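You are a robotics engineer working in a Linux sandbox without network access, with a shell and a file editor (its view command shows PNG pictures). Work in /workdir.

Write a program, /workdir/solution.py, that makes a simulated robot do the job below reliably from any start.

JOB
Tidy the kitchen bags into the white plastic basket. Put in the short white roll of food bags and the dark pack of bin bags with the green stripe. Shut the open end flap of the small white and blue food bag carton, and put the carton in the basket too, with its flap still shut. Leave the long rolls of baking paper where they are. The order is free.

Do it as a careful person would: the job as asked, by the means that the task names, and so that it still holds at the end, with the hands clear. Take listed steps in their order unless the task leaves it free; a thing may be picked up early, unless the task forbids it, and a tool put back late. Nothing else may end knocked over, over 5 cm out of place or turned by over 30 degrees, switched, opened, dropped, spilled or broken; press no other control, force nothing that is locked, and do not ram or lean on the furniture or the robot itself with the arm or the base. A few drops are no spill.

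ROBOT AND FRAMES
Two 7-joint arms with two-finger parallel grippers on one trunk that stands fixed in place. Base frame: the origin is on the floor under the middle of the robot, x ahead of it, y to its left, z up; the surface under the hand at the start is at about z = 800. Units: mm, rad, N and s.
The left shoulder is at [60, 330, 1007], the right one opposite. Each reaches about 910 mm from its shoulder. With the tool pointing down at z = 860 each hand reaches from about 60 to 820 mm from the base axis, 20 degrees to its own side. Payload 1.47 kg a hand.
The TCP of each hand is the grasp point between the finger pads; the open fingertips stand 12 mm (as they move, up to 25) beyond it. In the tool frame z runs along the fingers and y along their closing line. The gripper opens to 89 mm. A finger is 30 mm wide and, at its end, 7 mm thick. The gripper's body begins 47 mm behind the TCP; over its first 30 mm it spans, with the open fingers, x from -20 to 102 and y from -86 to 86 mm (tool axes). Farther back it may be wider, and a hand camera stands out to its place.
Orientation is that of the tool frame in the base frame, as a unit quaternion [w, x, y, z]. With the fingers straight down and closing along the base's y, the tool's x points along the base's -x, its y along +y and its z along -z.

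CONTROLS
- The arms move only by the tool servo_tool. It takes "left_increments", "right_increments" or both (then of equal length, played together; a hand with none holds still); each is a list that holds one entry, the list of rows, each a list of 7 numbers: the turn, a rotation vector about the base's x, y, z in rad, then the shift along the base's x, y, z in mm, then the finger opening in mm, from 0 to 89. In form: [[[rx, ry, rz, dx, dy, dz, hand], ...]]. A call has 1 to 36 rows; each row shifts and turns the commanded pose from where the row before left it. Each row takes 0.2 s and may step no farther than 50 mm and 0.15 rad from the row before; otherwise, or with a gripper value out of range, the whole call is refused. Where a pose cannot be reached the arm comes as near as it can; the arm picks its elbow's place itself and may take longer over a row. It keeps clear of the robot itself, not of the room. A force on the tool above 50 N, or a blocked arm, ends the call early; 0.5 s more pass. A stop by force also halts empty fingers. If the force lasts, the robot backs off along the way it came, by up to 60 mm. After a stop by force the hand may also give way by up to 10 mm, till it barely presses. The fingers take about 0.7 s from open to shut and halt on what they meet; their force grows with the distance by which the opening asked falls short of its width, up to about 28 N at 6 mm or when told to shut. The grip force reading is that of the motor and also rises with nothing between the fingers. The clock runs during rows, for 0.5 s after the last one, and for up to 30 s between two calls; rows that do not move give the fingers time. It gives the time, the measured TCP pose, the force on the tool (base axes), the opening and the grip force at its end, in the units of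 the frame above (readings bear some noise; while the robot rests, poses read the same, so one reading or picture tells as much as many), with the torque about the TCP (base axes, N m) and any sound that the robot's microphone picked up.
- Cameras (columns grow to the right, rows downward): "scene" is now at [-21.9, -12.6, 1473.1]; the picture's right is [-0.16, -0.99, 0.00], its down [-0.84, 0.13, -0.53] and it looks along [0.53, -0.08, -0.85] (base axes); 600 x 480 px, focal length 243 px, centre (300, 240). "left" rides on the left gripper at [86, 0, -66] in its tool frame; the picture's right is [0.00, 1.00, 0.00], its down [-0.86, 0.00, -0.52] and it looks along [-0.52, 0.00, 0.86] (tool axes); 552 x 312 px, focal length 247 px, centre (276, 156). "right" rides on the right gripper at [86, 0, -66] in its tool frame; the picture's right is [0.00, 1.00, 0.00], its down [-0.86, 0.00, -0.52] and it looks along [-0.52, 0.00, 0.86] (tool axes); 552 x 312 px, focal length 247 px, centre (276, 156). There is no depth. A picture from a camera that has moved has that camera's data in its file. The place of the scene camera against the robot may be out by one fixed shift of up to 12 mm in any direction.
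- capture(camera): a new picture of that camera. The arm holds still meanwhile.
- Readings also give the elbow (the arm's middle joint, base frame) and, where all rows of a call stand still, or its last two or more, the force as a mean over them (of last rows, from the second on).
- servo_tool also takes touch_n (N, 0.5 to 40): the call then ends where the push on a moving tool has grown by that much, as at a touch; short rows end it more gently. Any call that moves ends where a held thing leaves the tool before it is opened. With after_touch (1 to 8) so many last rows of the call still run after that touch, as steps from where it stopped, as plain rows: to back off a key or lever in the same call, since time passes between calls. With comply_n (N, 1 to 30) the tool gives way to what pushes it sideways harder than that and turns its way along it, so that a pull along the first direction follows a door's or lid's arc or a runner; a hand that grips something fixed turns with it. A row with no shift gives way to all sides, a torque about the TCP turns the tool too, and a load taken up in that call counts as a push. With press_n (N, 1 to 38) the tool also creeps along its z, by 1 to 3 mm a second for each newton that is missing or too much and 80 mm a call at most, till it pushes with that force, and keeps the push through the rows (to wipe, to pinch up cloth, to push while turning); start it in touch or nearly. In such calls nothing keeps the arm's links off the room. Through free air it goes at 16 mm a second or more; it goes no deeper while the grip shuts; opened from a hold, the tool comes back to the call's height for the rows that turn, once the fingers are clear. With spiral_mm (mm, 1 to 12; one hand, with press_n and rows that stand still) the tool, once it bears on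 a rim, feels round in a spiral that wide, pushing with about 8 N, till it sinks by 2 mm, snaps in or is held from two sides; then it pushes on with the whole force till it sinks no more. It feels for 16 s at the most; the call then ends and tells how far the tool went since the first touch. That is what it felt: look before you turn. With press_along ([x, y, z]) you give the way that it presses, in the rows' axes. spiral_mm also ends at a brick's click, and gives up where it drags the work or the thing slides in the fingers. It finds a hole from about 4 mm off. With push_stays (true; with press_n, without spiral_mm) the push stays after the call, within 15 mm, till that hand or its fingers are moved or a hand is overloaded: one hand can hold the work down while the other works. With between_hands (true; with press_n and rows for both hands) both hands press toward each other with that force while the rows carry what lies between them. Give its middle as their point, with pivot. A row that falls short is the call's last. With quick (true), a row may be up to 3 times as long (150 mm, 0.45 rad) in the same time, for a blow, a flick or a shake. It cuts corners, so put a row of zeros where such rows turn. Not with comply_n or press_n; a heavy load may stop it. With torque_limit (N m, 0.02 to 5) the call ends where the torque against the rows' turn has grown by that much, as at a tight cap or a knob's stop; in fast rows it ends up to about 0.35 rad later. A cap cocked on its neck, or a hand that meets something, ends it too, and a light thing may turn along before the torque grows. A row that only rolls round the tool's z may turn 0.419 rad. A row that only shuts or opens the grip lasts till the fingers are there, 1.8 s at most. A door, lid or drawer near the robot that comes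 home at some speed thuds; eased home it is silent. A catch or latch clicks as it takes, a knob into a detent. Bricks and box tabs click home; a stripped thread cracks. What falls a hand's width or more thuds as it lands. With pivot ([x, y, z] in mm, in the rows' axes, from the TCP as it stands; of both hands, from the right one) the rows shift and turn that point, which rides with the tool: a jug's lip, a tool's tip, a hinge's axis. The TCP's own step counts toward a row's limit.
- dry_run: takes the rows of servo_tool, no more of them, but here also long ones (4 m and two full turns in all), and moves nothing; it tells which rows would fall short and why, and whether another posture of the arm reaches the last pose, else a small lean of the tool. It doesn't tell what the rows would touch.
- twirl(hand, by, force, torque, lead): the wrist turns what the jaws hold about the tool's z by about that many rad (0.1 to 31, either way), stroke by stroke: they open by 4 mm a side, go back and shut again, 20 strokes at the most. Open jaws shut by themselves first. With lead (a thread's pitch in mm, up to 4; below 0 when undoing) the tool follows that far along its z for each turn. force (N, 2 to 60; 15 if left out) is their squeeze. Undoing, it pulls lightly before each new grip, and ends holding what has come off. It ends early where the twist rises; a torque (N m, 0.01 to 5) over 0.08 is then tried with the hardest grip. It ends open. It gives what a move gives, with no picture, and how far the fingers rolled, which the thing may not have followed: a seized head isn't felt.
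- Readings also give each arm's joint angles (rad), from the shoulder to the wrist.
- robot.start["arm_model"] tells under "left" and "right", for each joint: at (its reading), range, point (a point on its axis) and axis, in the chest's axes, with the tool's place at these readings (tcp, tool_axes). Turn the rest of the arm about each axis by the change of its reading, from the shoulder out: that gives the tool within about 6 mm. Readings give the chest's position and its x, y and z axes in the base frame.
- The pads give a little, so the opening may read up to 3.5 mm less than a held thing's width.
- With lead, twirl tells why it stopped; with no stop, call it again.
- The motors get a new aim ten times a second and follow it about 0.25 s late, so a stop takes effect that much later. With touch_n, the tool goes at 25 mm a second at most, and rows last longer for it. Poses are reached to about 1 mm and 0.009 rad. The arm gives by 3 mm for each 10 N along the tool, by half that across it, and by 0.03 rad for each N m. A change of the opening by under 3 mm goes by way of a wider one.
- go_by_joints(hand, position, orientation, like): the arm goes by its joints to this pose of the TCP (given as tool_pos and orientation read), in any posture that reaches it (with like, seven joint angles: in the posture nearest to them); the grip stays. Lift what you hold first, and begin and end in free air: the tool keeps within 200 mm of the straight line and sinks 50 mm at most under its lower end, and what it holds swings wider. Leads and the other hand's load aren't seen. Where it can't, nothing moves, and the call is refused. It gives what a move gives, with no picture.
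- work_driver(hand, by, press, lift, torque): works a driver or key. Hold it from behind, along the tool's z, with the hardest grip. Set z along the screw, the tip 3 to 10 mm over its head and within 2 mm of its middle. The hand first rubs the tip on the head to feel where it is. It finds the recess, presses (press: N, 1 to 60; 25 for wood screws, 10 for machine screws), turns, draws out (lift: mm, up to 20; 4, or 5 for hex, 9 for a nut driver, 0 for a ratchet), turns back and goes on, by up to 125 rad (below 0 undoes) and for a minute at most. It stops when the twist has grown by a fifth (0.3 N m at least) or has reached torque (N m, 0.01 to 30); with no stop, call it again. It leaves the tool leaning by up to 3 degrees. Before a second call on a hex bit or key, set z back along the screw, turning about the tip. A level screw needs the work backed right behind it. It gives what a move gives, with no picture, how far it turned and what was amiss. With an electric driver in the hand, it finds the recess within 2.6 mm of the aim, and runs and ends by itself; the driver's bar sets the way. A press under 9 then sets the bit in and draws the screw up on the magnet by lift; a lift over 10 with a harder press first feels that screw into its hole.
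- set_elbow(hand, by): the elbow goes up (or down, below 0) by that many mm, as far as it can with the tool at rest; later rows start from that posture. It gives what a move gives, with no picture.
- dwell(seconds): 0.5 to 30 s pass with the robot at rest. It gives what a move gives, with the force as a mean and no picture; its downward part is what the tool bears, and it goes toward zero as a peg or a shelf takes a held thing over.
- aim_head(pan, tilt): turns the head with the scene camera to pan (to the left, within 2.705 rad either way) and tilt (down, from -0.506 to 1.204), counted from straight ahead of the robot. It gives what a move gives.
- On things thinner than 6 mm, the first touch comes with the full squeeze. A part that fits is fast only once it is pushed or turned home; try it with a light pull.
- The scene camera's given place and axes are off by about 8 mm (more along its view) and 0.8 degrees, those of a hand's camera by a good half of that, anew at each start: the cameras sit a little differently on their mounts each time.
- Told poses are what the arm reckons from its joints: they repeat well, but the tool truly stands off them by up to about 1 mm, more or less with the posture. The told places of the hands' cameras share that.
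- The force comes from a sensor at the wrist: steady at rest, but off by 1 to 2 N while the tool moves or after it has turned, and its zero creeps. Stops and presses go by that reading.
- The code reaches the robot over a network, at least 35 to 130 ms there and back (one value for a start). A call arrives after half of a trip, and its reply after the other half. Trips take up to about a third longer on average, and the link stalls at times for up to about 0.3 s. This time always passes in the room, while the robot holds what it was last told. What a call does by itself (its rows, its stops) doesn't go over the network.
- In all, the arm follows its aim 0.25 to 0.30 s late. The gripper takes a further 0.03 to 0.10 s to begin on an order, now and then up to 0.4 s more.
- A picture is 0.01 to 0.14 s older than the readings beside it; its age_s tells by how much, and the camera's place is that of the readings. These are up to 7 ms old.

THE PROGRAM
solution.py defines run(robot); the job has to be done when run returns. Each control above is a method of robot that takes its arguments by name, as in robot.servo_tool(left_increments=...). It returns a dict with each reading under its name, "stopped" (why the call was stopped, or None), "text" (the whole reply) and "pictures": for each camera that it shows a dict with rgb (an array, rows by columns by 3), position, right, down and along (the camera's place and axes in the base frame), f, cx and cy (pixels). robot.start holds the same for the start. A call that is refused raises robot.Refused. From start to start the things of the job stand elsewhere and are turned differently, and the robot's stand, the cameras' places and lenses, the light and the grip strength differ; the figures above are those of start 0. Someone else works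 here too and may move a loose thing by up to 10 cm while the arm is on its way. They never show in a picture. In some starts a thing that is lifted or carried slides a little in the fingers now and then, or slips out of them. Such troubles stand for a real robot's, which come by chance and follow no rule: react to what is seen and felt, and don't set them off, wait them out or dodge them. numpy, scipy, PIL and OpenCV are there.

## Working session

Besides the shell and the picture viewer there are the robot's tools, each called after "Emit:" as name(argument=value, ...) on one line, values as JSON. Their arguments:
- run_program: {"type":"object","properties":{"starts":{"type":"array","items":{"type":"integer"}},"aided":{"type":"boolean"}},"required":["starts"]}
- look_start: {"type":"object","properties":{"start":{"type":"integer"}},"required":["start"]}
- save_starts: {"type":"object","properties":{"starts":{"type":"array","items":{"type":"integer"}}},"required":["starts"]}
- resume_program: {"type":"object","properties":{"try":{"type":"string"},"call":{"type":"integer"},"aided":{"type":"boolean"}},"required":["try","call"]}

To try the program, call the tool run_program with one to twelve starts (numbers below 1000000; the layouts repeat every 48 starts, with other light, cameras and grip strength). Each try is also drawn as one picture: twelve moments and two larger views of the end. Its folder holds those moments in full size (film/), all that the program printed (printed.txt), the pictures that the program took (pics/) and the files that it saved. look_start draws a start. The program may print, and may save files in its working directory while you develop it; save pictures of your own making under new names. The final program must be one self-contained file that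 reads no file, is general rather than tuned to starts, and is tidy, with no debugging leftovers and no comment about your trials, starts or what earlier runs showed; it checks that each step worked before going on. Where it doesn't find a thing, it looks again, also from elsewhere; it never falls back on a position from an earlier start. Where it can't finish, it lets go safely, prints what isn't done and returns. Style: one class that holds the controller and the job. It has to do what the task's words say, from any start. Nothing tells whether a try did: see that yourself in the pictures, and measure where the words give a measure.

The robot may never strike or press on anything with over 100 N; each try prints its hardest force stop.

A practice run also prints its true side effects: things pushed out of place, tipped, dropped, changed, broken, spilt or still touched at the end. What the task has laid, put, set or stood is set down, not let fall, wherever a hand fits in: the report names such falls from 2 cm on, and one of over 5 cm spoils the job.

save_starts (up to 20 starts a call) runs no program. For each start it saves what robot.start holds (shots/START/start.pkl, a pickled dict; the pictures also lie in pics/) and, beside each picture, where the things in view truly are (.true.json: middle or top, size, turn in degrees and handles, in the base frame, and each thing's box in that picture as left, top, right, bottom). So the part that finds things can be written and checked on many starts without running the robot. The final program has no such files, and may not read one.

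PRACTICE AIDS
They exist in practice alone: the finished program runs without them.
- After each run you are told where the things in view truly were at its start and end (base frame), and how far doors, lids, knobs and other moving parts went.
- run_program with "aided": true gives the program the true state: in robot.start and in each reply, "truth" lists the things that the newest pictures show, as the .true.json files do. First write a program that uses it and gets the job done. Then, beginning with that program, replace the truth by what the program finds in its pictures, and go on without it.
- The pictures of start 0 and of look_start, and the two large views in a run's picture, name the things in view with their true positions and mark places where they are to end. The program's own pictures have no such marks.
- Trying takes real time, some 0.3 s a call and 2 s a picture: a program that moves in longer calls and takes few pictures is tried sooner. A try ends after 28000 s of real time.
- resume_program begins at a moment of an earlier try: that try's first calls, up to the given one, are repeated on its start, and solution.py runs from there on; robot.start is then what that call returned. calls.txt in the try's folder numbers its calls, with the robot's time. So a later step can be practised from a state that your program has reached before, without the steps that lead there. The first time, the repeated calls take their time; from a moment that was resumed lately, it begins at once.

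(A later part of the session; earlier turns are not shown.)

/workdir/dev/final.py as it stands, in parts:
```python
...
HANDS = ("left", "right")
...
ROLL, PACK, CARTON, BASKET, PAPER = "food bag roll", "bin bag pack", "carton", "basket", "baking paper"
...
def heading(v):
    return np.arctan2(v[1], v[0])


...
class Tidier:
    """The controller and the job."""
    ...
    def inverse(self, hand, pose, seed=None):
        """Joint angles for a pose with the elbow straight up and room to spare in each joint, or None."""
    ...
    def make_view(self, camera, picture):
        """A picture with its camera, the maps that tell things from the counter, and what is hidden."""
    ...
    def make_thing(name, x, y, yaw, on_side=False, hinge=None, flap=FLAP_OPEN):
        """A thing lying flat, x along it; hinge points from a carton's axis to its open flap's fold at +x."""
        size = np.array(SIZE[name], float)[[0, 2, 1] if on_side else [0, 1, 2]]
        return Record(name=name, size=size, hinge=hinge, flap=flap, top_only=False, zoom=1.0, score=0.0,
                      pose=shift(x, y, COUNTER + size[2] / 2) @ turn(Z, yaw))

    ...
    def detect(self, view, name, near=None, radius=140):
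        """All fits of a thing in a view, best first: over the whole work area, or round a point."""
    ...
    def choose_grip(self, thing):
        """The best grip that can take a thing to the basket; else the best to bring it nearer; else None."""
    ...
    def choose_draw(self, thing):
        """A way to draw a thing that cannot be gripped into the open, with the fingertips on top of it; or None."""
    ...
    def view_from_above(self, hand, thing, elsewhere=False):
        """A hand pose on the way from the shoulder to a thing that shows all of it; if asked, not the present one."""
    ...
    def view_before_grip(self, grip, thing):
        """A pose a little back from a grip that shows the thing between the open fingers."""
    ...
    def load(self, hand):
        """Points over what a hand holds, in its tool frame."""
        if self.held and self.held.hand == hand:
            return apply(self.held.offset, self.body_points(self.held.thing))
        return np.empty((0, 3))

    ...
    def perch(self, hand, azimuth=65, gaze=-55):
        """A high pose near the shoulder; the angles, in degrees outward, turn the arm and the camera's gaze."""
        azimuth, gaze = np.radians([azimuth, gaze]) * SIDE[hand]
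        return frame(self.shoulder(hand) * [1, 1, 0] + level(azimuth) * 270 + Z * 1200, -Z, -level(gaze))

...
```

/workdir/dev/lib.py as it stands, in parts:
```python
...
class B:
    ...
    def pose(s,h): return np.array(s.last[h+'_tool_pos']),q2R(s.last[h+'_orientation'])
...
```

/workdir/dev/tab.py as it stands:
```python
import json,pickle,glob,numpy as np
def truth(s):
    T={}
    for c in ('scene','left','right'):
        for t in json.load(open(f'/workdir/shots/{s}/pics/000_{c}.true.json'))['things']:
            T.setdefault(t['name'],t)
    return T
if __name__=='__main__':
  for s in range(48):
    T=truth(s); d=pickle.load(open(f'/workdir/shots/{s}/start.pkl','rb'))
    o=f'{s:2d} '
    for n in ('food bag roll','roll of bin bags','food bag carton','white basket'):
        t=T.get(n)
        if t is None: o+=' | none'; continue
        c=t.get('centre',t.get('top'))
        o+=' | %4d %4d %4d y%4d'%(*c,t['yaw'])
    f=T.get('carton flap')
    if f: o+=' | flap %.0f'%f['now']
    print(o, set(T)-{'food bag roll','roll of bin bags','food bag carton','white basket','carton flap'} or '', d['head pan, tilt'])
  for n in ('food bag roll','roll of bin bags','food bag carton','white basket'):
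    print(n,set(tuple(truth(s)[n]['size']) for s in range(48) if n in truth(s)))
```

View /workdir/runs/045_start145/film.png

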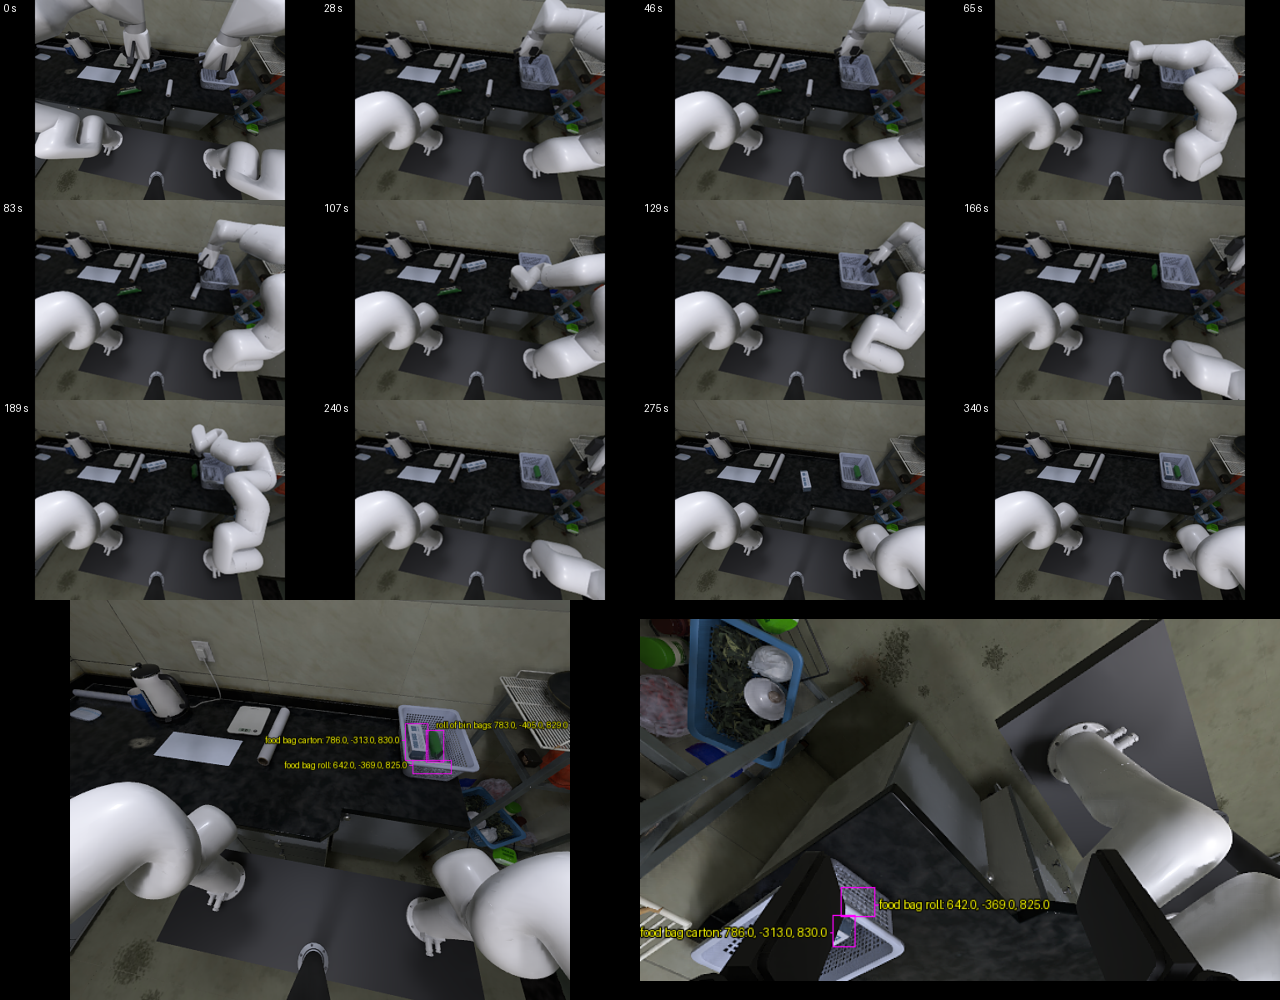

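Emit:
run_program(starts=[960,962,963,965,966,967,968,970,971,972,973,975], aided=false)

```text
start 960: the program ran to its end; ended at 195 s after 105 calls; force stops 0; side effects: none; picture: runs/046_start960/film.png
truly, at the start (base frame, mm): food bag roll middle [429.0, 203.0, 820.0], turned -101.0 degrees; white basket top [599.0, -350.0, 804.0], turned 157.0 degrees; carton flap middle [692.0, 265.0, 857.0], turned to 99.2 degrees (shut 0.0, open 170.0); food bag carton middle [806.0, 226.0, 826.0], turned 161.0 degrees; roll of bin bags middle [240.0, 117.0, 826.0], turned 69.0 degrees; white basket middle [599.0, -350.0, 857.0], turned 157.0 degrees
truly, at the end (base frame, mm): food bag roll middle [505.0, -303.0, 825.0], turned -114.0 degrees; white basket top [599.0, -350.0, 804.0], turned 157.0 degrees; carton flap middle [573.0, -292.0, 828.0], turned to 0.0 degrees (shut 0.0, open 170.0); food bag carton middle [659.0, -327.0, 830.0], turned 158.0 degrees; roll of bin bags middle [610.0, -406.0, 830.0], turned 156.0 degrees
truly, parts that move: carton flap turns from 0 (shut) to 170 (open) degrees: 99.2 at the start, -0 to 99.2 on the way, 0 at the end; rear dust tab turns from 0 (shut) to 150 (open) degrees: 0 at the start, 0 to 0.3 on the way, 0.3 at the end; front dust tab turns from 0 (shut) to 150 (open) degrees: 0 at the start, 0 to 0 on the way, 0 at the end; kitchen scale tare button slides from 0 (shut) to 2 (open) mm: -0 at the start, -0 to -0 on the way, -0 at the end; second drawer slides from 0 (shut) to 595 (open) mm: 0 at the start, 0 to 0 on the way, 0 at the end; third drawer slides from 0 (shut) to 595 (open) mm: 0 at the start, 0 to 0 on the way, 0 at the end; end cupboard door turns from 0 (shut)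 to 108 (open) degrees: 0 at the start, 0 to 0 on the way, 0 at the end; top drawer slides from 0 (shut) to 595 (open) mm: 0 at the start, 0 to 0 on the way, 0 at the end
Setback: the carton slipped from the fingers.

start 962: the program ran to its end; ended at 144 s after 75 calls; force stops 0; side effects: none; picture: runs/046_start962/film.png
truly, at the start (base frame, mm): food bag roll middle [423.0, -22.0, 820.0], turned 58.0 degrees; white basket top [522.0, -380.0, 804.0], turned -178.0 degrees; carton flap middle [574.0, -99.0, 857.0], turned to 99.2 degrees (shut 0.0, open 170.0); food bag carton middle [569.0, 22.0, 826.0], turned -88.0 degrees; roll of bin bags middle [312.0, 202.0, 826.0], turned 33.0 degrees; white basket middle [522.0, -380.0, 857.0], turned -178.0 degrees; front dust tab middle [552.0, -70.0, 827.0], turned to 0.0 degrees (shut 0.0, open 150.0)
truly, at the end (base frame, mm): food bag roll middle [621.0, -379.0, 825.0], turned 92.0 degrees; white basket top [522.0, -380.0, 804.0], turned -178.0 degrees; carton flap middle [561.0, -336.0, 828.0], turned to 0.0 degrees (shut 0.0, open 170.0); food bag carton middle [468.0, -339.0, 830.0], turned 2.0 degrees; roll of bin bags middle [478.0, -432.0, 830.0], turned 2.0 degrees
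truly, parts that move: carton flap turns from 0 (shut) to 170 (open) degrees: 99.2 at the start, -0 to 99.2 on the way, 0 at the end; front dust tab turns from 0 (shut) to 150 (open) degrees: 0 at the start, 0 to 0 on the way, 0 at the end; top drawer slides from 0 (shut) to 595 (open) mm: 0 at the start, 0 to 0 on the way, 0 at the end; second drawer slides from 0 (shut) to 595 (open) mm: 0 at the start, 0 to 0 on the way, 0 at the end; end cupboard door turns from 0 (shut) to 108 (open) degrees: 0 at the start, 0 to 0 on the way, 0 at the end

start 963: the program ran to its end; ended at 175 s after 99 calls; force stops 0; side effects: none; picture: runs/046_start963/film.png
truly, at the start (base frame, mm): food bag roll middle [550.0, 97.0, 820.0], turned -94.0 degrees; white basket top [541.0, -262.0, 804.0], turned -170.0 degrees; carton flap middle [733.0, 151.0, 857.0], turned to 99.2 degrees (shut 0.0, open 170.0); food bag carton middle [690.0, 38.0, 826.0], turned 69.0 degrees; roll of bin bags middle [269.0, 362.0, 826.0], turned 176.0 degrees; white basket middle [541.0, -262.0, 857.0], turned -170.0 degrees
truly, at the end (base frame, mm): food bag roll middle [442.0, -277.0, 825.0], turned 100.0 degrees; white basket top [541.0, -262.0, 804.0], turned -170.0 degrees; carton flap middle [661.0, -190.0, 828.0], turned to 0.0 degrees (shut 0.0, open 170.0); food bag carton middle [570.0, -205.0, 830.0], turned 10.0 degrees; roll of bin bags middle [595.0, -293.0, 830.0], turned 10.0 degrees
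truly, parts that move: carton flap turns from 0 (shut) to 170 (open) degrees: 99.2 at the start, 0 to 99.2 on the way, 0 at the end; rear dust tab turns from 0 (shut) to 150 (open) degrees: 0 at the start, 0 to 0 on the way, 0 at the end; top drawer slides from 0 (shut) to 595 (open) mm: 0 at the start, 0 to 0 on the way, 0 at the end; kitchen scale tare button slides from 0 (shut) to 2 (open) mm: -0 at the start, -0 to -0 on the way, -0 at the end; second drawer slides from 0 (shut) to 595 (open) mm: 0 at the start, 0 to 0 on the way, 0 at the end; third drawer slides from 0 (shut) to 595 (open) mm: 0 at the start, 0 to 0 on the way, 0 at the end; end cupboard door turns from 0 (shut) to 108 (open) degrees: 0 at the start, 0 to 0 on the way, 0 at the end

start 965: the program ran to its end; ended at 148 s after 80 calls; force stops 0; side effects: none; picture: runs/046_start965/film.png
truly, at the start (base frame, mm): food bag roll middle [520.0, -7.0, 820.0], turned 28.0 degrees; white basket top [586.0, -424.0, 804.0], turned 97.0 degrees; carton flap middle [650.0, 37.0, 857.0], turned to 99.2 degrees (shut 0.0, open 170.0); food bag carton middle [761.0, -11.0, 826.0], turned 157.0 degrees; roll of bin bags middle [381.0, 117.0, 826.0], turned -91.0 degrees
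truly, at the end (base frame, mm): food bag roll middle [576.0, -317.0, 824.0], turned 7.0 degrees; carton flap middle [537.0, -371.0, 828.0], turned to 0.0 degrees (shut 0.0, open 170.0); food bag carton middle [548.0, -463.0, 830.0], turned 97.0 degrees; roll of bin bags middle [637.0, -454.0, 830.0], turned -83.0 degrees
truly, parts that move: carton flap turns from 0 (shut) to 170 (open) degrees: 99.2 at the start, 0 to 99.2 on the way, 0 at the end; rear dust tab turns from 0 (shut) to 150 (open) degrees: 0 at the start, 0 to 0 on the way, 0 at the end; front dust tab turns from 0 (shut) to 150 (open) degrees: 0 at the start, 0 to 0 on the way, 0 at the end; second drawer slides from 0 (shut) to 595 (open) mm: 0 at the start, 0 to 0 on the way, 0 at the end; end cupboard door turns from 0 (shut) to 108 (open) degrees: 0 at the start, 0 to 0 on the way, 0 at the end; third drawer slides from 0 (shut) to 595 (open) mm: 0 at the start, 0 to 0 on the way, 0 at the end; kitchen scale tare button slides from 0 (shut) to 2 (open) mm: -0 at the start, -0 to -0 on the way, -0 at the end

start 966: the program ran to its end; ended at 194 s after 100 calls; force stops 0; side effects: none; picture: runs/046_start966/film.png
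truly, at the start (base frame, mm): food bag roll middle [456.0, 38.0, 820.0], turned 10.0 degrees; white basket top [680.0, -335.0, 804.0], turned -165.0 degrees; carton flap middle [699.0, 31.0, 857.0], turned to 99.2 degrees (shut 0.0, open 170.0); food bag carton middle [802.0, 94.0, 826.0], turned -149.0 degrees; roll of bin bags middle [339.0, 260.0, 826.0], turned 170.0 degrees; white basket middle [680.0, -335.0, 857.0], turned -165.0 degrees
truly, at the end (base frame, mm): food bag roll middle [579.0, -354.0, 824.0], turned -75.0 degrees; white basket top [680.0, -335.0, 804.0], turned -165.0 degrees; food bag carton middle [703.0, -270.0, 830.0], turned 13.0 degrees; roll of bin bags middle [728.0, -363.0, 830.0], turned -165.0 degrees
truly, parts that move: carton flap turns from 0 (shut) to 170 (open) degrees: 99.2 at the start, 0 to 99.2 on the way, 0 at the end; rear dust tab turns from 0 (shut) to 150 (open) degrees: 0 at the start, 0 to 0 on the way, 0 at the end; second drawer slides from 0 (shut) to 595 (open) mm: 0 at the start, 0 to 0 on the way, 0 at the end; kitchen scale tare button slides from 0 (shut) to 2 (open) mm: -0 at the start, -0 to -0 on the way, -0 at the end

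start 967: the program ran to its end; ended at 150 s after 70 calls; force stops 0; side effects: none; picture: runs/046_start967/film.png
truly, at the start (base frame, mm): food bag roll middle [489.0, 28.0, 820.0], turned 84.0 degrees; white basket top [630.0, -408.0, 804.0], turned -125.0 degrees; carton flap middle [780.0, -120.0, 857.0], turned to 99.2 degrees (shut 0.0, open 170.0); food bag carton middle [865.0, -34.0, 826.0], turned -135.0 degrees; roll of bin bags middle [421.0, 350.0, 826.0], turned 67.0 degrees; white basket middle [630.0, -408.0, 857.0], turned -125.0 degrees
truly, at the end (base frame, mm): food bag roll middle [676.0, -333.0, 824.0], turned -34.0 degrees; carton flap middle [780.0, -120.0, 857.0], turned to 99.2 degrees (shut 0.0, open 170.0); food bag carton middle [865.0, -34.0, 826.0], turned -135.0 degrees; roll of bin bags middle [562.0, -408.0, 830.0], turned -125.0 degrees
truly, parts that move: carton flap turns from 0 (shut) to 170 (open) degrees: 99.2 at the start, 99.2 to 99.2 on the way, 99.2 at the end; front dust tab turns from 0 (shut) to 150 (open) degrees: 0 at the start, 0 to 0 on the way, 0 at the end; second drawer slides from 0 (shut) to 595 (open) mm: 0 at the start, 0 to 0 on the way, 0 at the end; top drawer slides from 0 (shut) to 595 (open) mm: 0 at the start, 0 to 0 on the way, 0 at the end; end cupboard door turns from 0 (shut) to 108 (open) degrees: 0 at the start, 0 to 0 on the way, 0 at the end
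Setback: the food bag roll slipped from the fingers.
Setback: the carton is out of reach.
Setback: the carton is out of reach.
Setback: the carton is out of reach.
Setback: the carton is out of reach.
Setback: the carton is out of reach.
Setback: the carton is out of reach.
Setback: the carton is out of reach.
Setback: the carton is out of reach.
Not done: the carton is not in the basket.
Not done: the carton's flap is not shut.

start 968: the program ran to its end; ended at 152 s after 77 calls; force stops 0; side effects: none; picture: runs/046_start968/film.png
truly, at the start (base frame, mm): food bag roll middle [534.0, -28.0, 820.0], turned 95.0 degrees; white basket top [717.0, -359.0, 804.0], turned -68.0 degrees; carton flap middle [680.0, -89.0, 857.0], turned to 99.2 degrees (shut 0.0, open 170.0); food bag carton middle [704.0, 30.0, 826.0], turned -101.0 degrees; roll of bin bags middle [339.0, 155.0, 826.0], turned 177.0 degrees; front dust tab middle [665.0, -55.0, 827.0], turned to 0.0 degrees (shut 0.0, open 150.0)
truly, at the end (base frame, mm): food bag roll middle [766.0, -444.0, 825.0], turned -158.0 degrees; food bag carton middle [749.0, -307.0, 830.0], turned 111.0 degrees; roll of bin bags middle [664.0, -336.0, 830.0], turned 112.0 degrees
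truly, parts that move: carton flap turns from 0 (shut) to 170 (open) degrees: 99.2 at the start, 0 to 99.2 on the way, 0 at the end; front dust tab turns from 0 (shut) to 150 (open) degrees: 0 at the start, 0 to 0 on the way, 0 at the end; second drawer slides from 0 (shut) to 595 (open) mm: 0 at the start, 0 to 0 on the way, 0 at the end

start 970: the program ran to its end; ended at 232 s after 128 calls; force stops 0; side effects: none; picture: runs/046_start970/film.png
truly, at the start (base frame, mm): food bag roll middle [397.0, 468.0, 820.0], turned -76.0 degrees; white basket top [624.0, 156.0, 804.0], turned -14.0 degrees; carton flap middle [828.0, 440.0, 857.0], turned to 99.2 degrees (shut 0.0, open 170.0); food bag carton middle [715.0, 482.0, 826.0], turned -20.0 degrees; roll of bin bags middle [250.0, 492.0, 826.0], turned 49.0 degrees; white basket middle [624.0, 156.0, 857.0], turned -14.0 degrees; unwrapped baking paper roll middle [615.0, 717.0, 825.0], turned 0.0 degrees
truly, at the end (base frame, mm): food bag roll middle [513.0, 174.0, 825.0], turned 75.0 degrees; white basket top [624.0, 156.0, 804.0], turned -14.0 degrees; carton flap middle [561.0, 219.0, 828.0], turned to 0.0 degrees (shut 0.0, open 170.0); food bag carton middle [651.0, 196.0, 830.0], turned 166.0 degrees; roll of bin bags middle [627.0, 101.0, 830.0], turned -14.0 degrees; ginger bag loop middle [406.0, -604.0, 998.0]; ginger bag knot middle [406.0, -604.0, 975.0], turned -90.0 degrees; small baking paper offcut middle [527.0, -698.0, 1101.0], its own corners [[399.0, -642.0, 1069.0], [419.0, -778.0, 1088.0], [656.0, -754.0, 1095.0], [641.0, -610.0, 1104.0]], 97% lying open; yellow ginger bag middle [406.0, -602.0, 890.0]
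truly, parts that move: carton flap turns from 0 (shut) to 170 (open) degrees: 99.2 at the start, -0 to 99.2 on the way, 0 at the end; kitchen scale tare button slides from 0 (shut) to 2 (open) mm: -0 at the start, -0 to -0 on the way, -0 at the end; second drawer slides from 0 (shut) to 595 (open) mm: 0 at the start, 0 to 0 on the way, 0 at the end
Setback: the bin bag pack slipped from the fingers.
Setback: the carton slipped from the fingers.

start 971: the program ran to its end; ended at 204 s after 97 calls; force stops 0; side effects: none; picture: runs/046_start971/film.png
truly, at the start (base frame, mm): food bag roll middle [318.0, 15.0, 820.0], turned 74.0 degrees; white basket top [557.0, -405.0, 804.0], turned 16.0 degrees; carton flap middle [557.0, 130.0, 857.0], turned to 99.2 degrees (shut 0.0, open 170.0); food bag carton middle [677.0, 115.0, 826.0], turned 173.0 degrees; roll of bin bags middle [325.0, 234.0, 826.0], turned 167.0 degrees; white basket middle [557.0, -405.0, 857.0], turned 16.0 degrees; rear dust tab middle [584.0, 106.0, 827.0], turned to 0.0 degrees (shut 0.0, open 150.0); unwrapped baking paper roll middle [665.0, 253.0, 825.0], turned 0.0 degrees
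truly, at the end (base frame, mm): food bag roll middle [446.0, -440.0, 825.0], turned -76.0 degrees; white basket top [557.0, -405.0, 804.0], turned 16.0 degrees; carton flap middle [534.0, -462.0, 828.0], turned to 0.0 degrees (shut 0.0, open 170.0); food bag carton middle [624.0, -437.0, 830.0], turned -164.0 degrees; roll of bin bags middle [587.0, -351.0, 830.0], turned 17.0 degrees
truly, parts that move: carton flap turns from 0 (shut) to 170 (open) degrees: 99.2 at the start, -0 to 99.2 on the way, 0 at the end; rear dust tab turns from 0 (shut) to 150 (open) degrees: 0 at the start, 0 to 0 on the way, 0 at the end; front dust tab turns from 0 (shut) to 150 (open) degrees: 0 at the start, 0 to 0 on the way, 0 at the end; second drawer slides from 0 (shut) to 595 (open) mm: 0 at the start, 0 to 0 on the way, 0 at the end; top drawer slides from 0 (shut) to 595 (open) mm: 0 at the start, 0 to 0 on the way, 0 at the end; kitchen scale tare button slides from 0 (shut) to 2 (open) mm: -0 at the start, -0 to -0 on the way, -0 at the end
Setback: the food bag roll slipped from the fingers.

start 972: the program ran to its end; ended at 186 s after 98 calls; force stops 0; side effects: none; picture: runs/046_start972/film.png
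truly, at the start (base frame, mm): food bag roll middle [469.0, 91.0, 820.0], turned -174.0 degrees; white basket top [599.0, -316.0, 804.0], turned 158.0 degrees; carton flap middle [827.0, -8.0, 857.0], turned to 99.2 degrees (shut 0.0, open 170.0); food bag carton middle [856.0, 109.0, 826.0], turned -104.0 degrees; roll of bin bags middle [276.0, 396.0, 826.0], turned -33.0 degrees; white basket middle [599.0, -316.0, 857.0], turned 158.0 degrees
truly, at the end (base frame, mm): food bag roll middle [690.0, -349.0, 825.0], turned 68.0 degrees; white basket top [599.0, -316.0, 804.0], turned 158.0 degrees; carton flap middle [619.0, -376.0, 828.0], turned to 0.0 degrees (shut 0.0, open 170.0); food bag carton middle [532.0, -342.0, 830.0], turned -21.0 degrees; roll of bin bags middle [581.0, -251.0, 830.0], turned 159.0 degrees
truly, parts that move: carton flap turns from 0 (shut) to 170 (open) degrees: 99.2 at the start, -0 to 99.2 on the way, 0 at the end; second drawer slides from 0 (shut) to 595 (open) mm: 0 at the start, 0 to 0 on the way, 0 at the end; third drawer slides from 0 (shut) to 595 (open) mm: 0 at the start, 0 to 0 on the way, 0 at the end; end cupboard door turns from 0 (shut) to 108 (open) degrees: 0 at the start, 0 to 0 on the way, 0 at the end

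start 973: the program ran to its end; ended at 276 s after 135 calls; force stops 0; side effects: none; picture: runs/046_start973/film.png
truly, at the start (base frame, mm): food bag roll middle [395.0, 93.0, 820.0], turned 72.0 degrees; white basket top [666.0, -328.0, 804.0], turned -117.0 degrees; carton flap middle [611.0, 153.0, 857.0], turned to 99.2 degrees (shut 0.0, open 170.0); food bag carton middle [679.0, 53.0, 826.0], turned 124.0 degrees; roll of bin bags middle [546.0, 270.0, 826.0], turned 26.0 degrees; rear dust tab middle [610.0, 116.0, 827.0], turned to 0.0 degrees (shut 0.0, open 150.0)
truly, at the end (base frame, mm): food bag roll middle [715.0, -231.0, 825.0], turned -27.0 degrees; carton flap middle [652.0, -471.0, 828.0], turned to 0.0 degrees (shut 0.0, open 170.0); food bag carton middle [694.0, -388.0, 830.0], turned -117.0 degrees; roll of bin bags middle [607.0, -337.0, 830.0], turned 62.0 degrees
truly, parts that move: carton flap turns from 0 (shut) to 170 (open) degrees: 99.2 at the start, -0 to 99.2 on the way, 0 at the end; rear dust tab turns from 0 (shut) to 150 (open) degrees: 0 at the start, 0 to 0 on the way, 0 at the end; top drawer slides from 0 (shut) to 595 (open) mm: 0 at the start, 0 to 0 on the way, 0 at the end; front dust tab turns from 0 (shut) to 150 (open) degrees: 0 at the start, 0 to 0 on the way, 0 at the end; second drawer slides from 0 (shut) to 595 (open) mm: 0 at the start, 0 to 0 on the way, 0 at the end; kitchen scale tare button slides from 0 (shut) to 2 (open) mm: -0 at the start, -0 to -0 on the way, -0 at the end; third drawer slides from 0 (shut) to 595 (open) mm: 0 at the start, 0 to 0 on the way, 0 at the end
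Setback: the bin bag pack slipped from the fingers.
Setback: the carton slipped from the fingers.

start 975: the program ran to its end; ended at 241 s after 132 calls; force stops 0; side effects: none; picture: runs/046_start975/film.png
truly, at the start (base frame, mm): food bag roll middle [469.0, -38.0, 820.0], turned 54.0 degrees; white basket top [519.0, -420.0, 804.0], turned 174.0 degrees; carton flap middle [827.0, -86.0, 857.0], turned to 99.2 degrees (shut 0.0, open 170.0); food bag carton middle [706.0, -81.0, 826.0], turned -3.0 degrees; roll of bin bags middle [282.0, 22.0, 826.0], turned -30.0 degrees; unwrapped baking paper roll middle [665.0, 243.0, 825.0], turned 0.0 degrees; white basket middle [519.0, -420.0, 857.0], turned 174.0 degrees
truly, at the end (base frame, mm): food bag roll middle [624.0, -426.0, 824.0], turned -96.0 degrees; white basket top [519.0, -420.0, 804.0], turned 174.0 degrees; carton flap middle [382.0, -454.0, 828.0], turned to 0.0 degrees (shut 0.0, open 170.0); food bag carton middle [475.0, -464.0, 830.0], turned 174.0 degrees; roll of bin bags middle [491.0, -367.0, 830.0], turned 174.0 degrees
truly, parts that move: carton flap turns from 0 (shut) to 170 (open) degrees: 99.2 at the start, -0 to 99.2 on the way, 0 at the end; top drawer slides from 0 (shut) to 595 (open) mm: 0 at the start, 0 to 0 on the way, 0 at the end; second drawer slides from 0 (shut) to 595 (open) mm: 0 at the start, 0 to 0 on the way, 0 at the end; end cupboard door turns from 0 (shut) to 108 (open) degrees: 0 at the start, 0 to 0 on the way, 0 at the end; front dust tab turns from 0 (shut) to 150 (open) degrees: 0.5 at the start, 0.4 to 0.5 on the way, 0.4 at the end; kitchen scale tare button slides from 0 (shut) to 2 (open) mm: -0 at the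 start, -0 to -0 on the way, -0 at the end
Setback: the carton slipped from the fingers.
Setback: the carton slipped from the fingers.
```

```bash
cd /workdir; ls runs/046_start967/pics | grep png | tr '\n' ' '; tail -12 runs/046_start967/calls.txt; cat dev/p1.py; sed -n 1,40p dev/rp.py; ls dev; grep -n "carton" runs/*_start7/log.txt runs/*_start55/log.txt | cut -c1-200 | tail -24
```

```text
000_left.png 000_right.png 000_scene.png 005_scene.png 006_left.png 007_right.png 010_right.png 014_right.png 017_right.png 019_right.png 023_right.png 031_right.png 034_scene.png 035_left.png 036_right.png 040_right.png 042_right.png 046_right.png 061_right.png 066_right.png 069_right.png 072_right.png 087_right.png 59 117.5 s go_by_joints
60 118.9 s go_by_joints
61 121.0 s go_by_joints
62 126.0 s servo_tool
63 128.2 s servo_tool
64 129.2 s servo_tool
65 130.3 s servo_tool
66 132.0 s servo_tool
67 133.2 s servo_tool
68 139.3 s go_by_joints
69 139.4 s capture
70 149.7 s go_by_joints
# offline planning on the true layouts
import sys,pickle,time,types
sys.path.insert(0,'/workdir/dev')
from tab import truth
exec(open('/workdir/dev/final.py').read())
TN={ROLL:'food bag roll',PACK:'roll of bin bags',CARTON:'food bag carton',BASKET:'white basket'}
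BK={17:(700,-290,115),18:(87,-702,-53),40:(835,-330,90)}
def go(s):
    d=pickle.load(open(f'/workdir/shots/{s}/start.pkl','rb')); T=truth(s); t=Tidier(types.SimpleNamespace(start=d)); t0=time.time()
    for h in HANDS: t.state[h+'_joint angles']=t.inverse(h,t.perch(h))
    for n,k in TN.items():
        if k in T: c=T[k].get('centre',T[k].get('top')); a=(c[0],c[1],T[k]['yaw'])
        else: a=BK[s]
        t.things[n]=t.make_thing(n,a[0],a[1],np.radians(a[2]),hinge=Z if n==CARTON else None); t.first_poses[n]=t.things[n].pose
    if 'unwrapped baking paper roll' in T: t.things[PAPER]=t.make_thing(PAPER,*T['unwrapped baking paper roll']['centre'][:2],0); t.first_poses[PAPER]=t.things[PAPER].pose
    o=f'{s:2d}'; cov=np.zeros((105,157),bool); gx,gy=np.meshgrid(np.arange(-156,157,2.),np.arange(-104,105,2.))
    try:
      t.view_from_above(t.basket_hand(),t.things[BASKET])
      for n in ITEMS:
        o+=' |'
        for k in range(4):
            th=t.things[n]; g=t.choose_grip(th)
            if g is None:
                dr=t.choose_draw(th); t.view_before_grip(dr,th); th.pose=shift(*dr.way)@th.pose; o+=' draw%s%d/%d'%(dr.hand[0],np.linalg.norm(dr.way),np.degrees(np.arccos(-dr.pose[2,2]))); continue
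            t.view_before_grip(g,th)
            o+=' %s(p%d s%d r%d c%.0f)'%(g.hand[0].upper(),*g.kind,np.degrees(g.roll),g.cost); t.things.pop(n)
            if not g.direct:
                c,p,ov=t.first_way_down(g.hand,th,g.offset,*t.places_on_counter(g.hand,th,g.offset)); L=p@g.offset
                t.things[n]=t.make_thing(n,*L[:2,3],heading(L[:,0]),hinge=th.hinge); t.brought_nearer.add(n); o+='>'; continue
            if n==CARTON:
                p,le,tw=t.choose_flap_stroke(g.hand,th,g.offset); o+=' F%d/%d'%(np.degrees(le),np.degrees(tw)); th.hinge=None
            c,p,ov=t.first_way_down(g.hand,th,g.offset,*t.places_in_basket(g.hand,th,g.offset,t.later_costs(n)))
            L=np.linalg.inv(t.floor())@p@g.offset
            b=t.make_thing(n,*L[:2,3],heading(L[:,0])); b.pose[2,3]-=800; cov|=t.distance_to(b,np.stack([gx,gy,gx*0+10],-1))<2
            t.contents[n]=b; t.floor_room=2*(distance_transform_edt(~cov)-distance_transform_edt(cov))
            o+=' [%d %d %s r%d c%.1f]'%(*L[:2,3].round(),'x' if abs(L[0,0])<.5 else 'l',round(np.degrees(np.arccos(min(L[2,2],1)))),c); break
    except Exception as e: o+=' EXC '+repr(e)
    print(o,'%.0fs'%(time.time()-t0),flush=True)
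if __name__=="__main__" and "p1" in sys.argv[0]:
    for s in eval(sys.argv[1]): go(s)
# replay helpers for views.pkl
import sys,pickle,time,types,glob,os
exec(open('/workdir/dev/final.py').read())
import __main__
TN={ROLL:'food bag roll',PACK:'roll of bin bags',CARTON:'food bag carton',BASKET:'white basket',PAPER:'unwrapped baking paper roll'}
_c={}
def load(run):
    p=glob.glob(f'/workdir/runs/{run}*/views.pkl')[0] if not os.path.exists(run) else run
    if p not in _c: _c[p]=pickle.load(open(p,'rb'))
    return _c[p]
def at(run,n):
    d=load(run); r=[v for v in d['views'] if v['n']==n][0]
    t=Tidier(types.SimpleNamespace(start=d['start'])); t.state.update(r['state']); t.held=r['held']; t.things=dict(r['things']); t.contents={k:None for k in r['contents']}
    return t,t.make_view(r['camera'],r['picture']),r
def tru(r,name):
    for q in r['truth'] or []:
        if q['name']==TN[name]: return np.array(q.get('centre') or q.get('top')),np.radians(q['yaw'])
def draw(t,view,th,im,col=(0,255,255)):
    for part in t.convex_parts(th):
        h=cv2.convexHull((t.project(view,apply(th.pose,part*[th.zoom,th.zoom,1]))*16).clip(-3e4,3e4).astype(np.int32)); cv2.polylines(im,[h],True,col,1,cv2.LINE_AA,4)
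    u=t.project(view,th.pose[:3,3]); cv2.putText(im,'%.2f'%th.score,(int(u[0]),int(u[1])),0,.4,col,1)
def pic(r,view=None,label=''):
    im=np.ascontiguousarray(r['picture']['rgb'][:,:,::-1]).copy()
    if view is not None: im[view.clear==0]=im[view.clear==0]//2+np.array([0,0,60],np.uint8)
    cv2.putText(im,f"{label} {r['n']}{r['camera'][0]}",(3,14),0,.5,(0,255,0),1); return im
def sheet(ims,cols=3,scale=1.0,out='/workdir/dev/v.png'):
    H=max(i.shape[0] for i in ims); W=max(i.shape[1] for i in ims)
    ims=[cv2.copyMakeBorder(i,0,H-i.shape[0],0,W-i.shape[1],0) for i in ims]
    while len(ims)%cols: ims.append(ims[0]*0)
    im=np.vstack([np.hstack(ims[i:i+cols]) for i in range(0,len(ims),cols)])
    cv2.imwrite(out,cv2.resize(im,None,fx=scale,fy=scale,interpolation=cv2.INTER_AREA))
def fmt(t): return f"{t.name[:6]} ({t.pose[0,3]:.0f},{t.pose[1,3]:.0f}) yaw {np.degrees(heading(t.pose[:,0])):.0f} sc {t.score:.2f} seen {t.seen:.2f} z {t.zoom:.3f} h {None if t.hinge is None else t.hinge.astype(int).tolist()} {'side' if t.size[1]<t.size[2] else ''}"
a.txt
b.txt
base_car.txt
build.sh
e1.py
e2.py
e3.py
e4.py
e5.py
ed.py
exp1.py
final.py
g1.py
g2.py
g3.py
holds.pkl
kin.py
lib.py
lib2.py
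looks.pkl
m0.png
m1.png
mont.py
new_car.txt
o1.txt
o2.txt
p1.py
p2.py
q1.py
q2.py
q3.py
q4.py
rp.py
sol_keep.py
solution_dev_keep.py
sum.py
t1.py
t10.py
t11.py
t12.py
t13.py
t2.py
t3.py
t4.py
t5.py
t6.py
t7.py
t8.py
t9.py
tab.py
v.png
v2.png
v45.png
vis.py
wrap.py
x.py
runs/031_start55/log.txt:40:[ 74  150]  tidy carton
runs/031_start55/log.txt:41:[ 74  150]   pick_up carton
runs/031_start55/log.txt:43:[ 76  154]      close right carton (860,-38) y-134 sc 0.97 seen 1.00 z1.02 h[0, 0, 1]82  | err [-5.0, -4.0] dyaw 0.8
runs/031_start55/log.txt:47:[ 85  166]  SETBACK the carton slipped from the fingers
runs/031_start55/log.txt:48:[ 85  166]  tidy carton
runs/031_start55/log.txt:50:[ 89  172]     arrival carton False False 
runs/031_start55/log.txt:51:[ 93  177]     found carton (557,22) y-120 sc 1.00 seen 1.00 z1.02 h[0, 0, 1]65  | err [-5.0, 19.0] dyaw -0.2
runs/031_start55/log.txt:52:[ 93  177]   pick_up carton
runs/031_start55/log.txt:54:[ 97  186]      close right carton (558,-3) y-119 sc 0.81 seen 1.00 z1.02 h[0, 0, 1]65  | err [-4.0, -6.0] dyaw 0.5
runs/031_start55/log.txt:57:[105  198]  SETBACK the carton slipped from the fingers
runs/031_start55/log.txt:58:[105  198]  tidy carton
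runs/031_start55/log.txt:60:[109  205]     arrival carton False False 
runs/031_start55/log.txt:61:[113  210]     found carton (561,9) y-129 sc 0.96 seen 0.70 z1.01 h[0, 0, 1]99  | err [-6.0, 2.0] dyaw 0.4
runs/031_start55/log.txt:62:[113  210]   pick_up carton
runs/031_start55/log.txt:64:[117  217]      close right carton (562,2) y-128 sc 0.91 seen 1.00 z1.01 h[0, 0, 1]30  | err [-5.0, -5.0] dyaw 0.5
runs/031_start55/log.txt:67:[125  229]  SETBACK the carton slipped from the fingers
runs/031_start55/log.txt:68:[125  229]  tidy carton
runs/031_start55/log.txt:70:[129  237]     arrival carton False False 
runs/031_start55/log.txt:71:[133  242]     found carton (593,42) y173 sc 0.95 seen 1.00 z0.99 h[0, 0, 1]65  | err [1.0, 20.0] dyaw 0.4
runs/031_start55/log.txt:72:[133  242]   pick_up carton
runs/031_start55/log.txt:74:[138  255]      close right carton (590,16) y-7 sc 0.77 seen 1.00 z1.03 h[0, 0, 1]30  | err [-2.0, -6.0] dyaw -179.8
runs/031_start55/log.txt:76:[140  259]      close right carton (599,20) y173 sc 0.73 seen 1.00 z1.02 h[0, 0, 1]30  | err [7.0, -2.0] dyaw 0.3
runs/031_start55/log.txt:78:[142  265]      close right carton (585,24) y173 sc 0.68 seen 1.00 z1.02 h[0, 0, 1]48  | err [-7.0, 2.0] dyaw 0.0
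runs/031_start55/log.txt:86:[170  315]     arrival carton True True share 1.59
```

View /workdir/runs/046_start967/film.png

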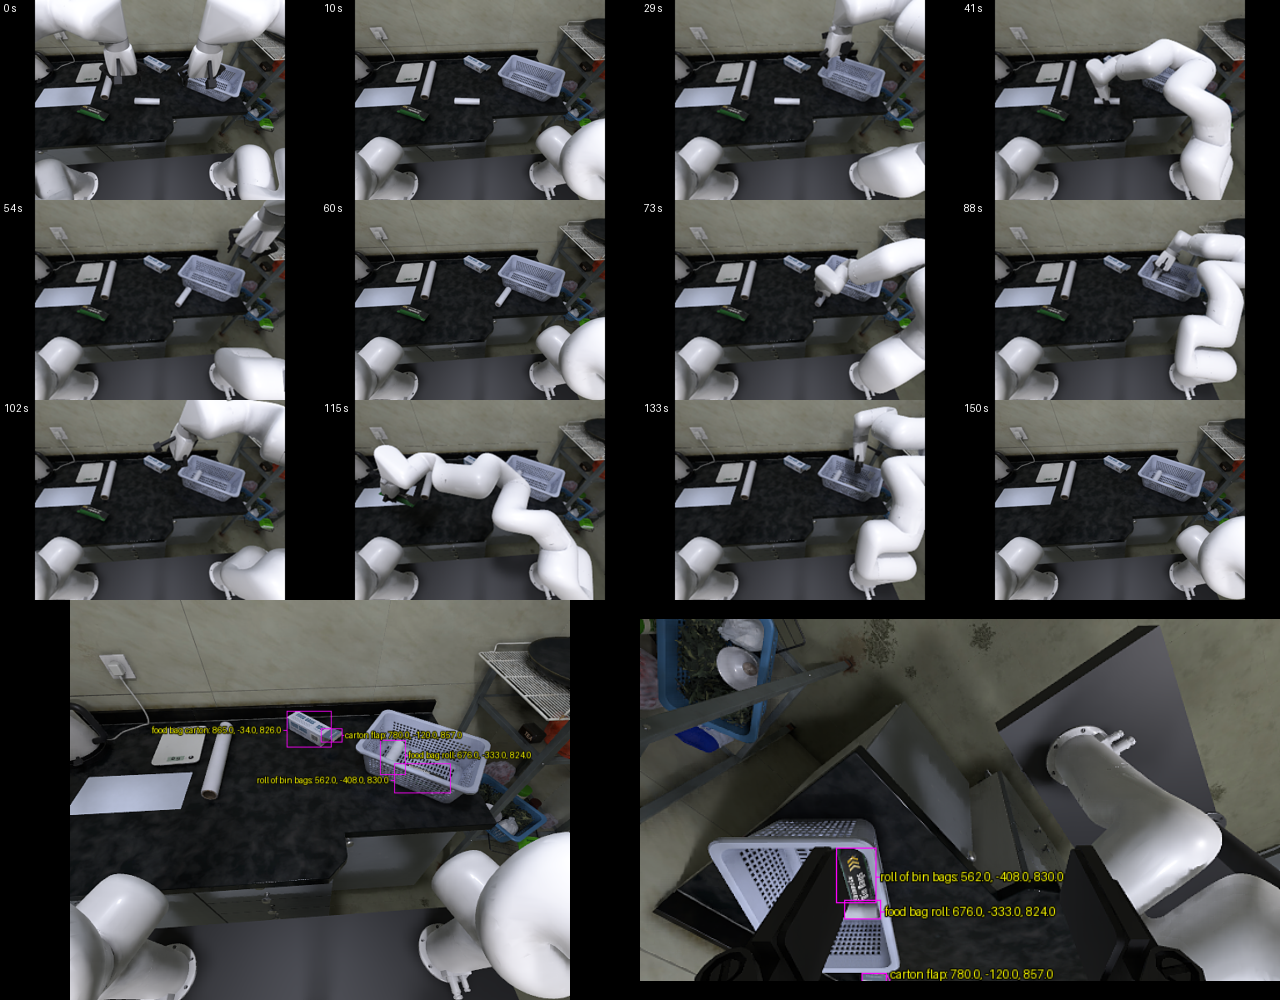

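```bash
cd /workdir/dev; cat ../runs/046_start967/pics/005_scene.json | head -c 700; echo; cat > t14.py <<'EOF'
import sys,json,pickle,types,time
exec(open('/workdir/dev/final.py').read())
from PIL import Image
d=pickle.load(open('/workdir/shots/7/start.pkl','rb')); t=Tidier(types.SimpleNamespace(start=d))
for h in HANDS:
    p=t.perch(h); t.state[h+'_joint angles']=t.inverse(h,p); t.state[h+'_tool_pos']=p[:3,3]; x,y,z,w=Rotation.from_matrix(p[:3,:3]).as_quat(); t.state[h+'_orientation']=[w,x,y,z]
R='/workdir/runs/046_start967/pics/'
for n in ('005_scene','006_left','007_right','034_scene','035_left','036_right'):
    j=json.load(open(R+n+'.json')); j['rgb']=np.array(Image.open(R+n+'.png').convert('RGB'))
    v=t.make_view(n[4:],j)
    for th in t.detect(v,CARTON)[:2]:
        print(n,th.pose[:2,3].round(),round(np.degrees(heading(th.pose[:,0]))),round(th.score,2),round(th.seen,2),round(th.zoom,3))
EOF
python3 t14.py
```

```text
{"position": [-12.1, -6.8, 1483.3], "right": [-0.0748, -0.9972, 0.0], "down": [-0.7755, 0.0581, -0.6287], "along": [0.6269, -0.047, -0.7777], "f": 308.9, "cx": 300.0, "cy": 240.0, "age_s": 0.084}
005_scene [910. -31.] -135 0.92 1.0 1.028
005_scene [891. 464.] -87 0.16 1.0 1.001
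006_left [837. 463.] -85 0.37 0.48 1.0
006_left [773. 515.] -175 0.19 0.75 1.001
007_right [ 746. -541.] 55 0.29 0.66 1.0
007_right [ 665. -561.] 159 0.22 0.83 1.001
034_scene [911. -30.] -135 0.89 1.0 1.026
034_scene [836. 461.] -17 0.16 1.0 0.989
035_left [837. 463.] -85 0.37 0.47 0.999
035_left [773. 515.] -175 0.18 0.75 1.001
036_right [ 747. -540.] 54 0.29 0.69 1.0
036_right [ 668. -562.] 161 0.24 0.84 0.997
```

```bash
cd /workdir/dev; cat > t15.py <<'EOF'
import sys,pickle,types,time
exec(open('/workdir/dev/final.py').read())
d=pickle.load(open('/workdir/shots/7/start.pkl','rb'))
def mk():
    t=Tidier(types.SimpleNamespace(start=d))
    for h in HANDS: t.state[h+'_joint angles']=t.inverse(h,t.perch(h))
    for n,a in {BASKET:(630,-408,-125),PAPER:(770,330,0),ROLL:(489,28,84),PACK:(421,350,67)}.items():
        th=t.make_thing(n,a[0],a[1],np.radians(a[2])); t.first_poses[n]=th.pose
        if n in (BASKET,PAPER): t.things[n]=th
    return t
t0=time.time()
for x in eval(sys.argv[1]):
  o=f'{x}: '
  for y in (-35,80):
    for yaw in range(-180,180,45):
        t=mk(); th=t.things[CARTON]=t.make_thing(CARTON,x,y,np.radians(yaw),hinge=Z); t.first_poses[CARTON]=th.pose
        t.contents={ROLL:None,PACK:None}
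        g=t.choose_grip(th)
        if g: c='G'
        else:
            dr=t.choose_draw(th); c='d' if dr else '-'
            if dr:
                try: t.view_before_grip(dr,th)
                except RuntimeError: c='v'
        try: t.view_from_above('right' if y<0 else 'left',th)
        except RuntimeError: c+='!'
        o+=c
    o+=' '
  print(o,round(time.time()-t0),flush=True)
EOF
timeout 550 python3 t15.py '[850,870,890,910,930]'
```

```text
850: GGdGGGdG GGdGGGdG  9
870: GGdGGGdG GddGGGdG  17
890: GGdGGGdd GddGGddG  26
910: ----GG-- GddGGddd  40
930: -------- ----G---  53
```

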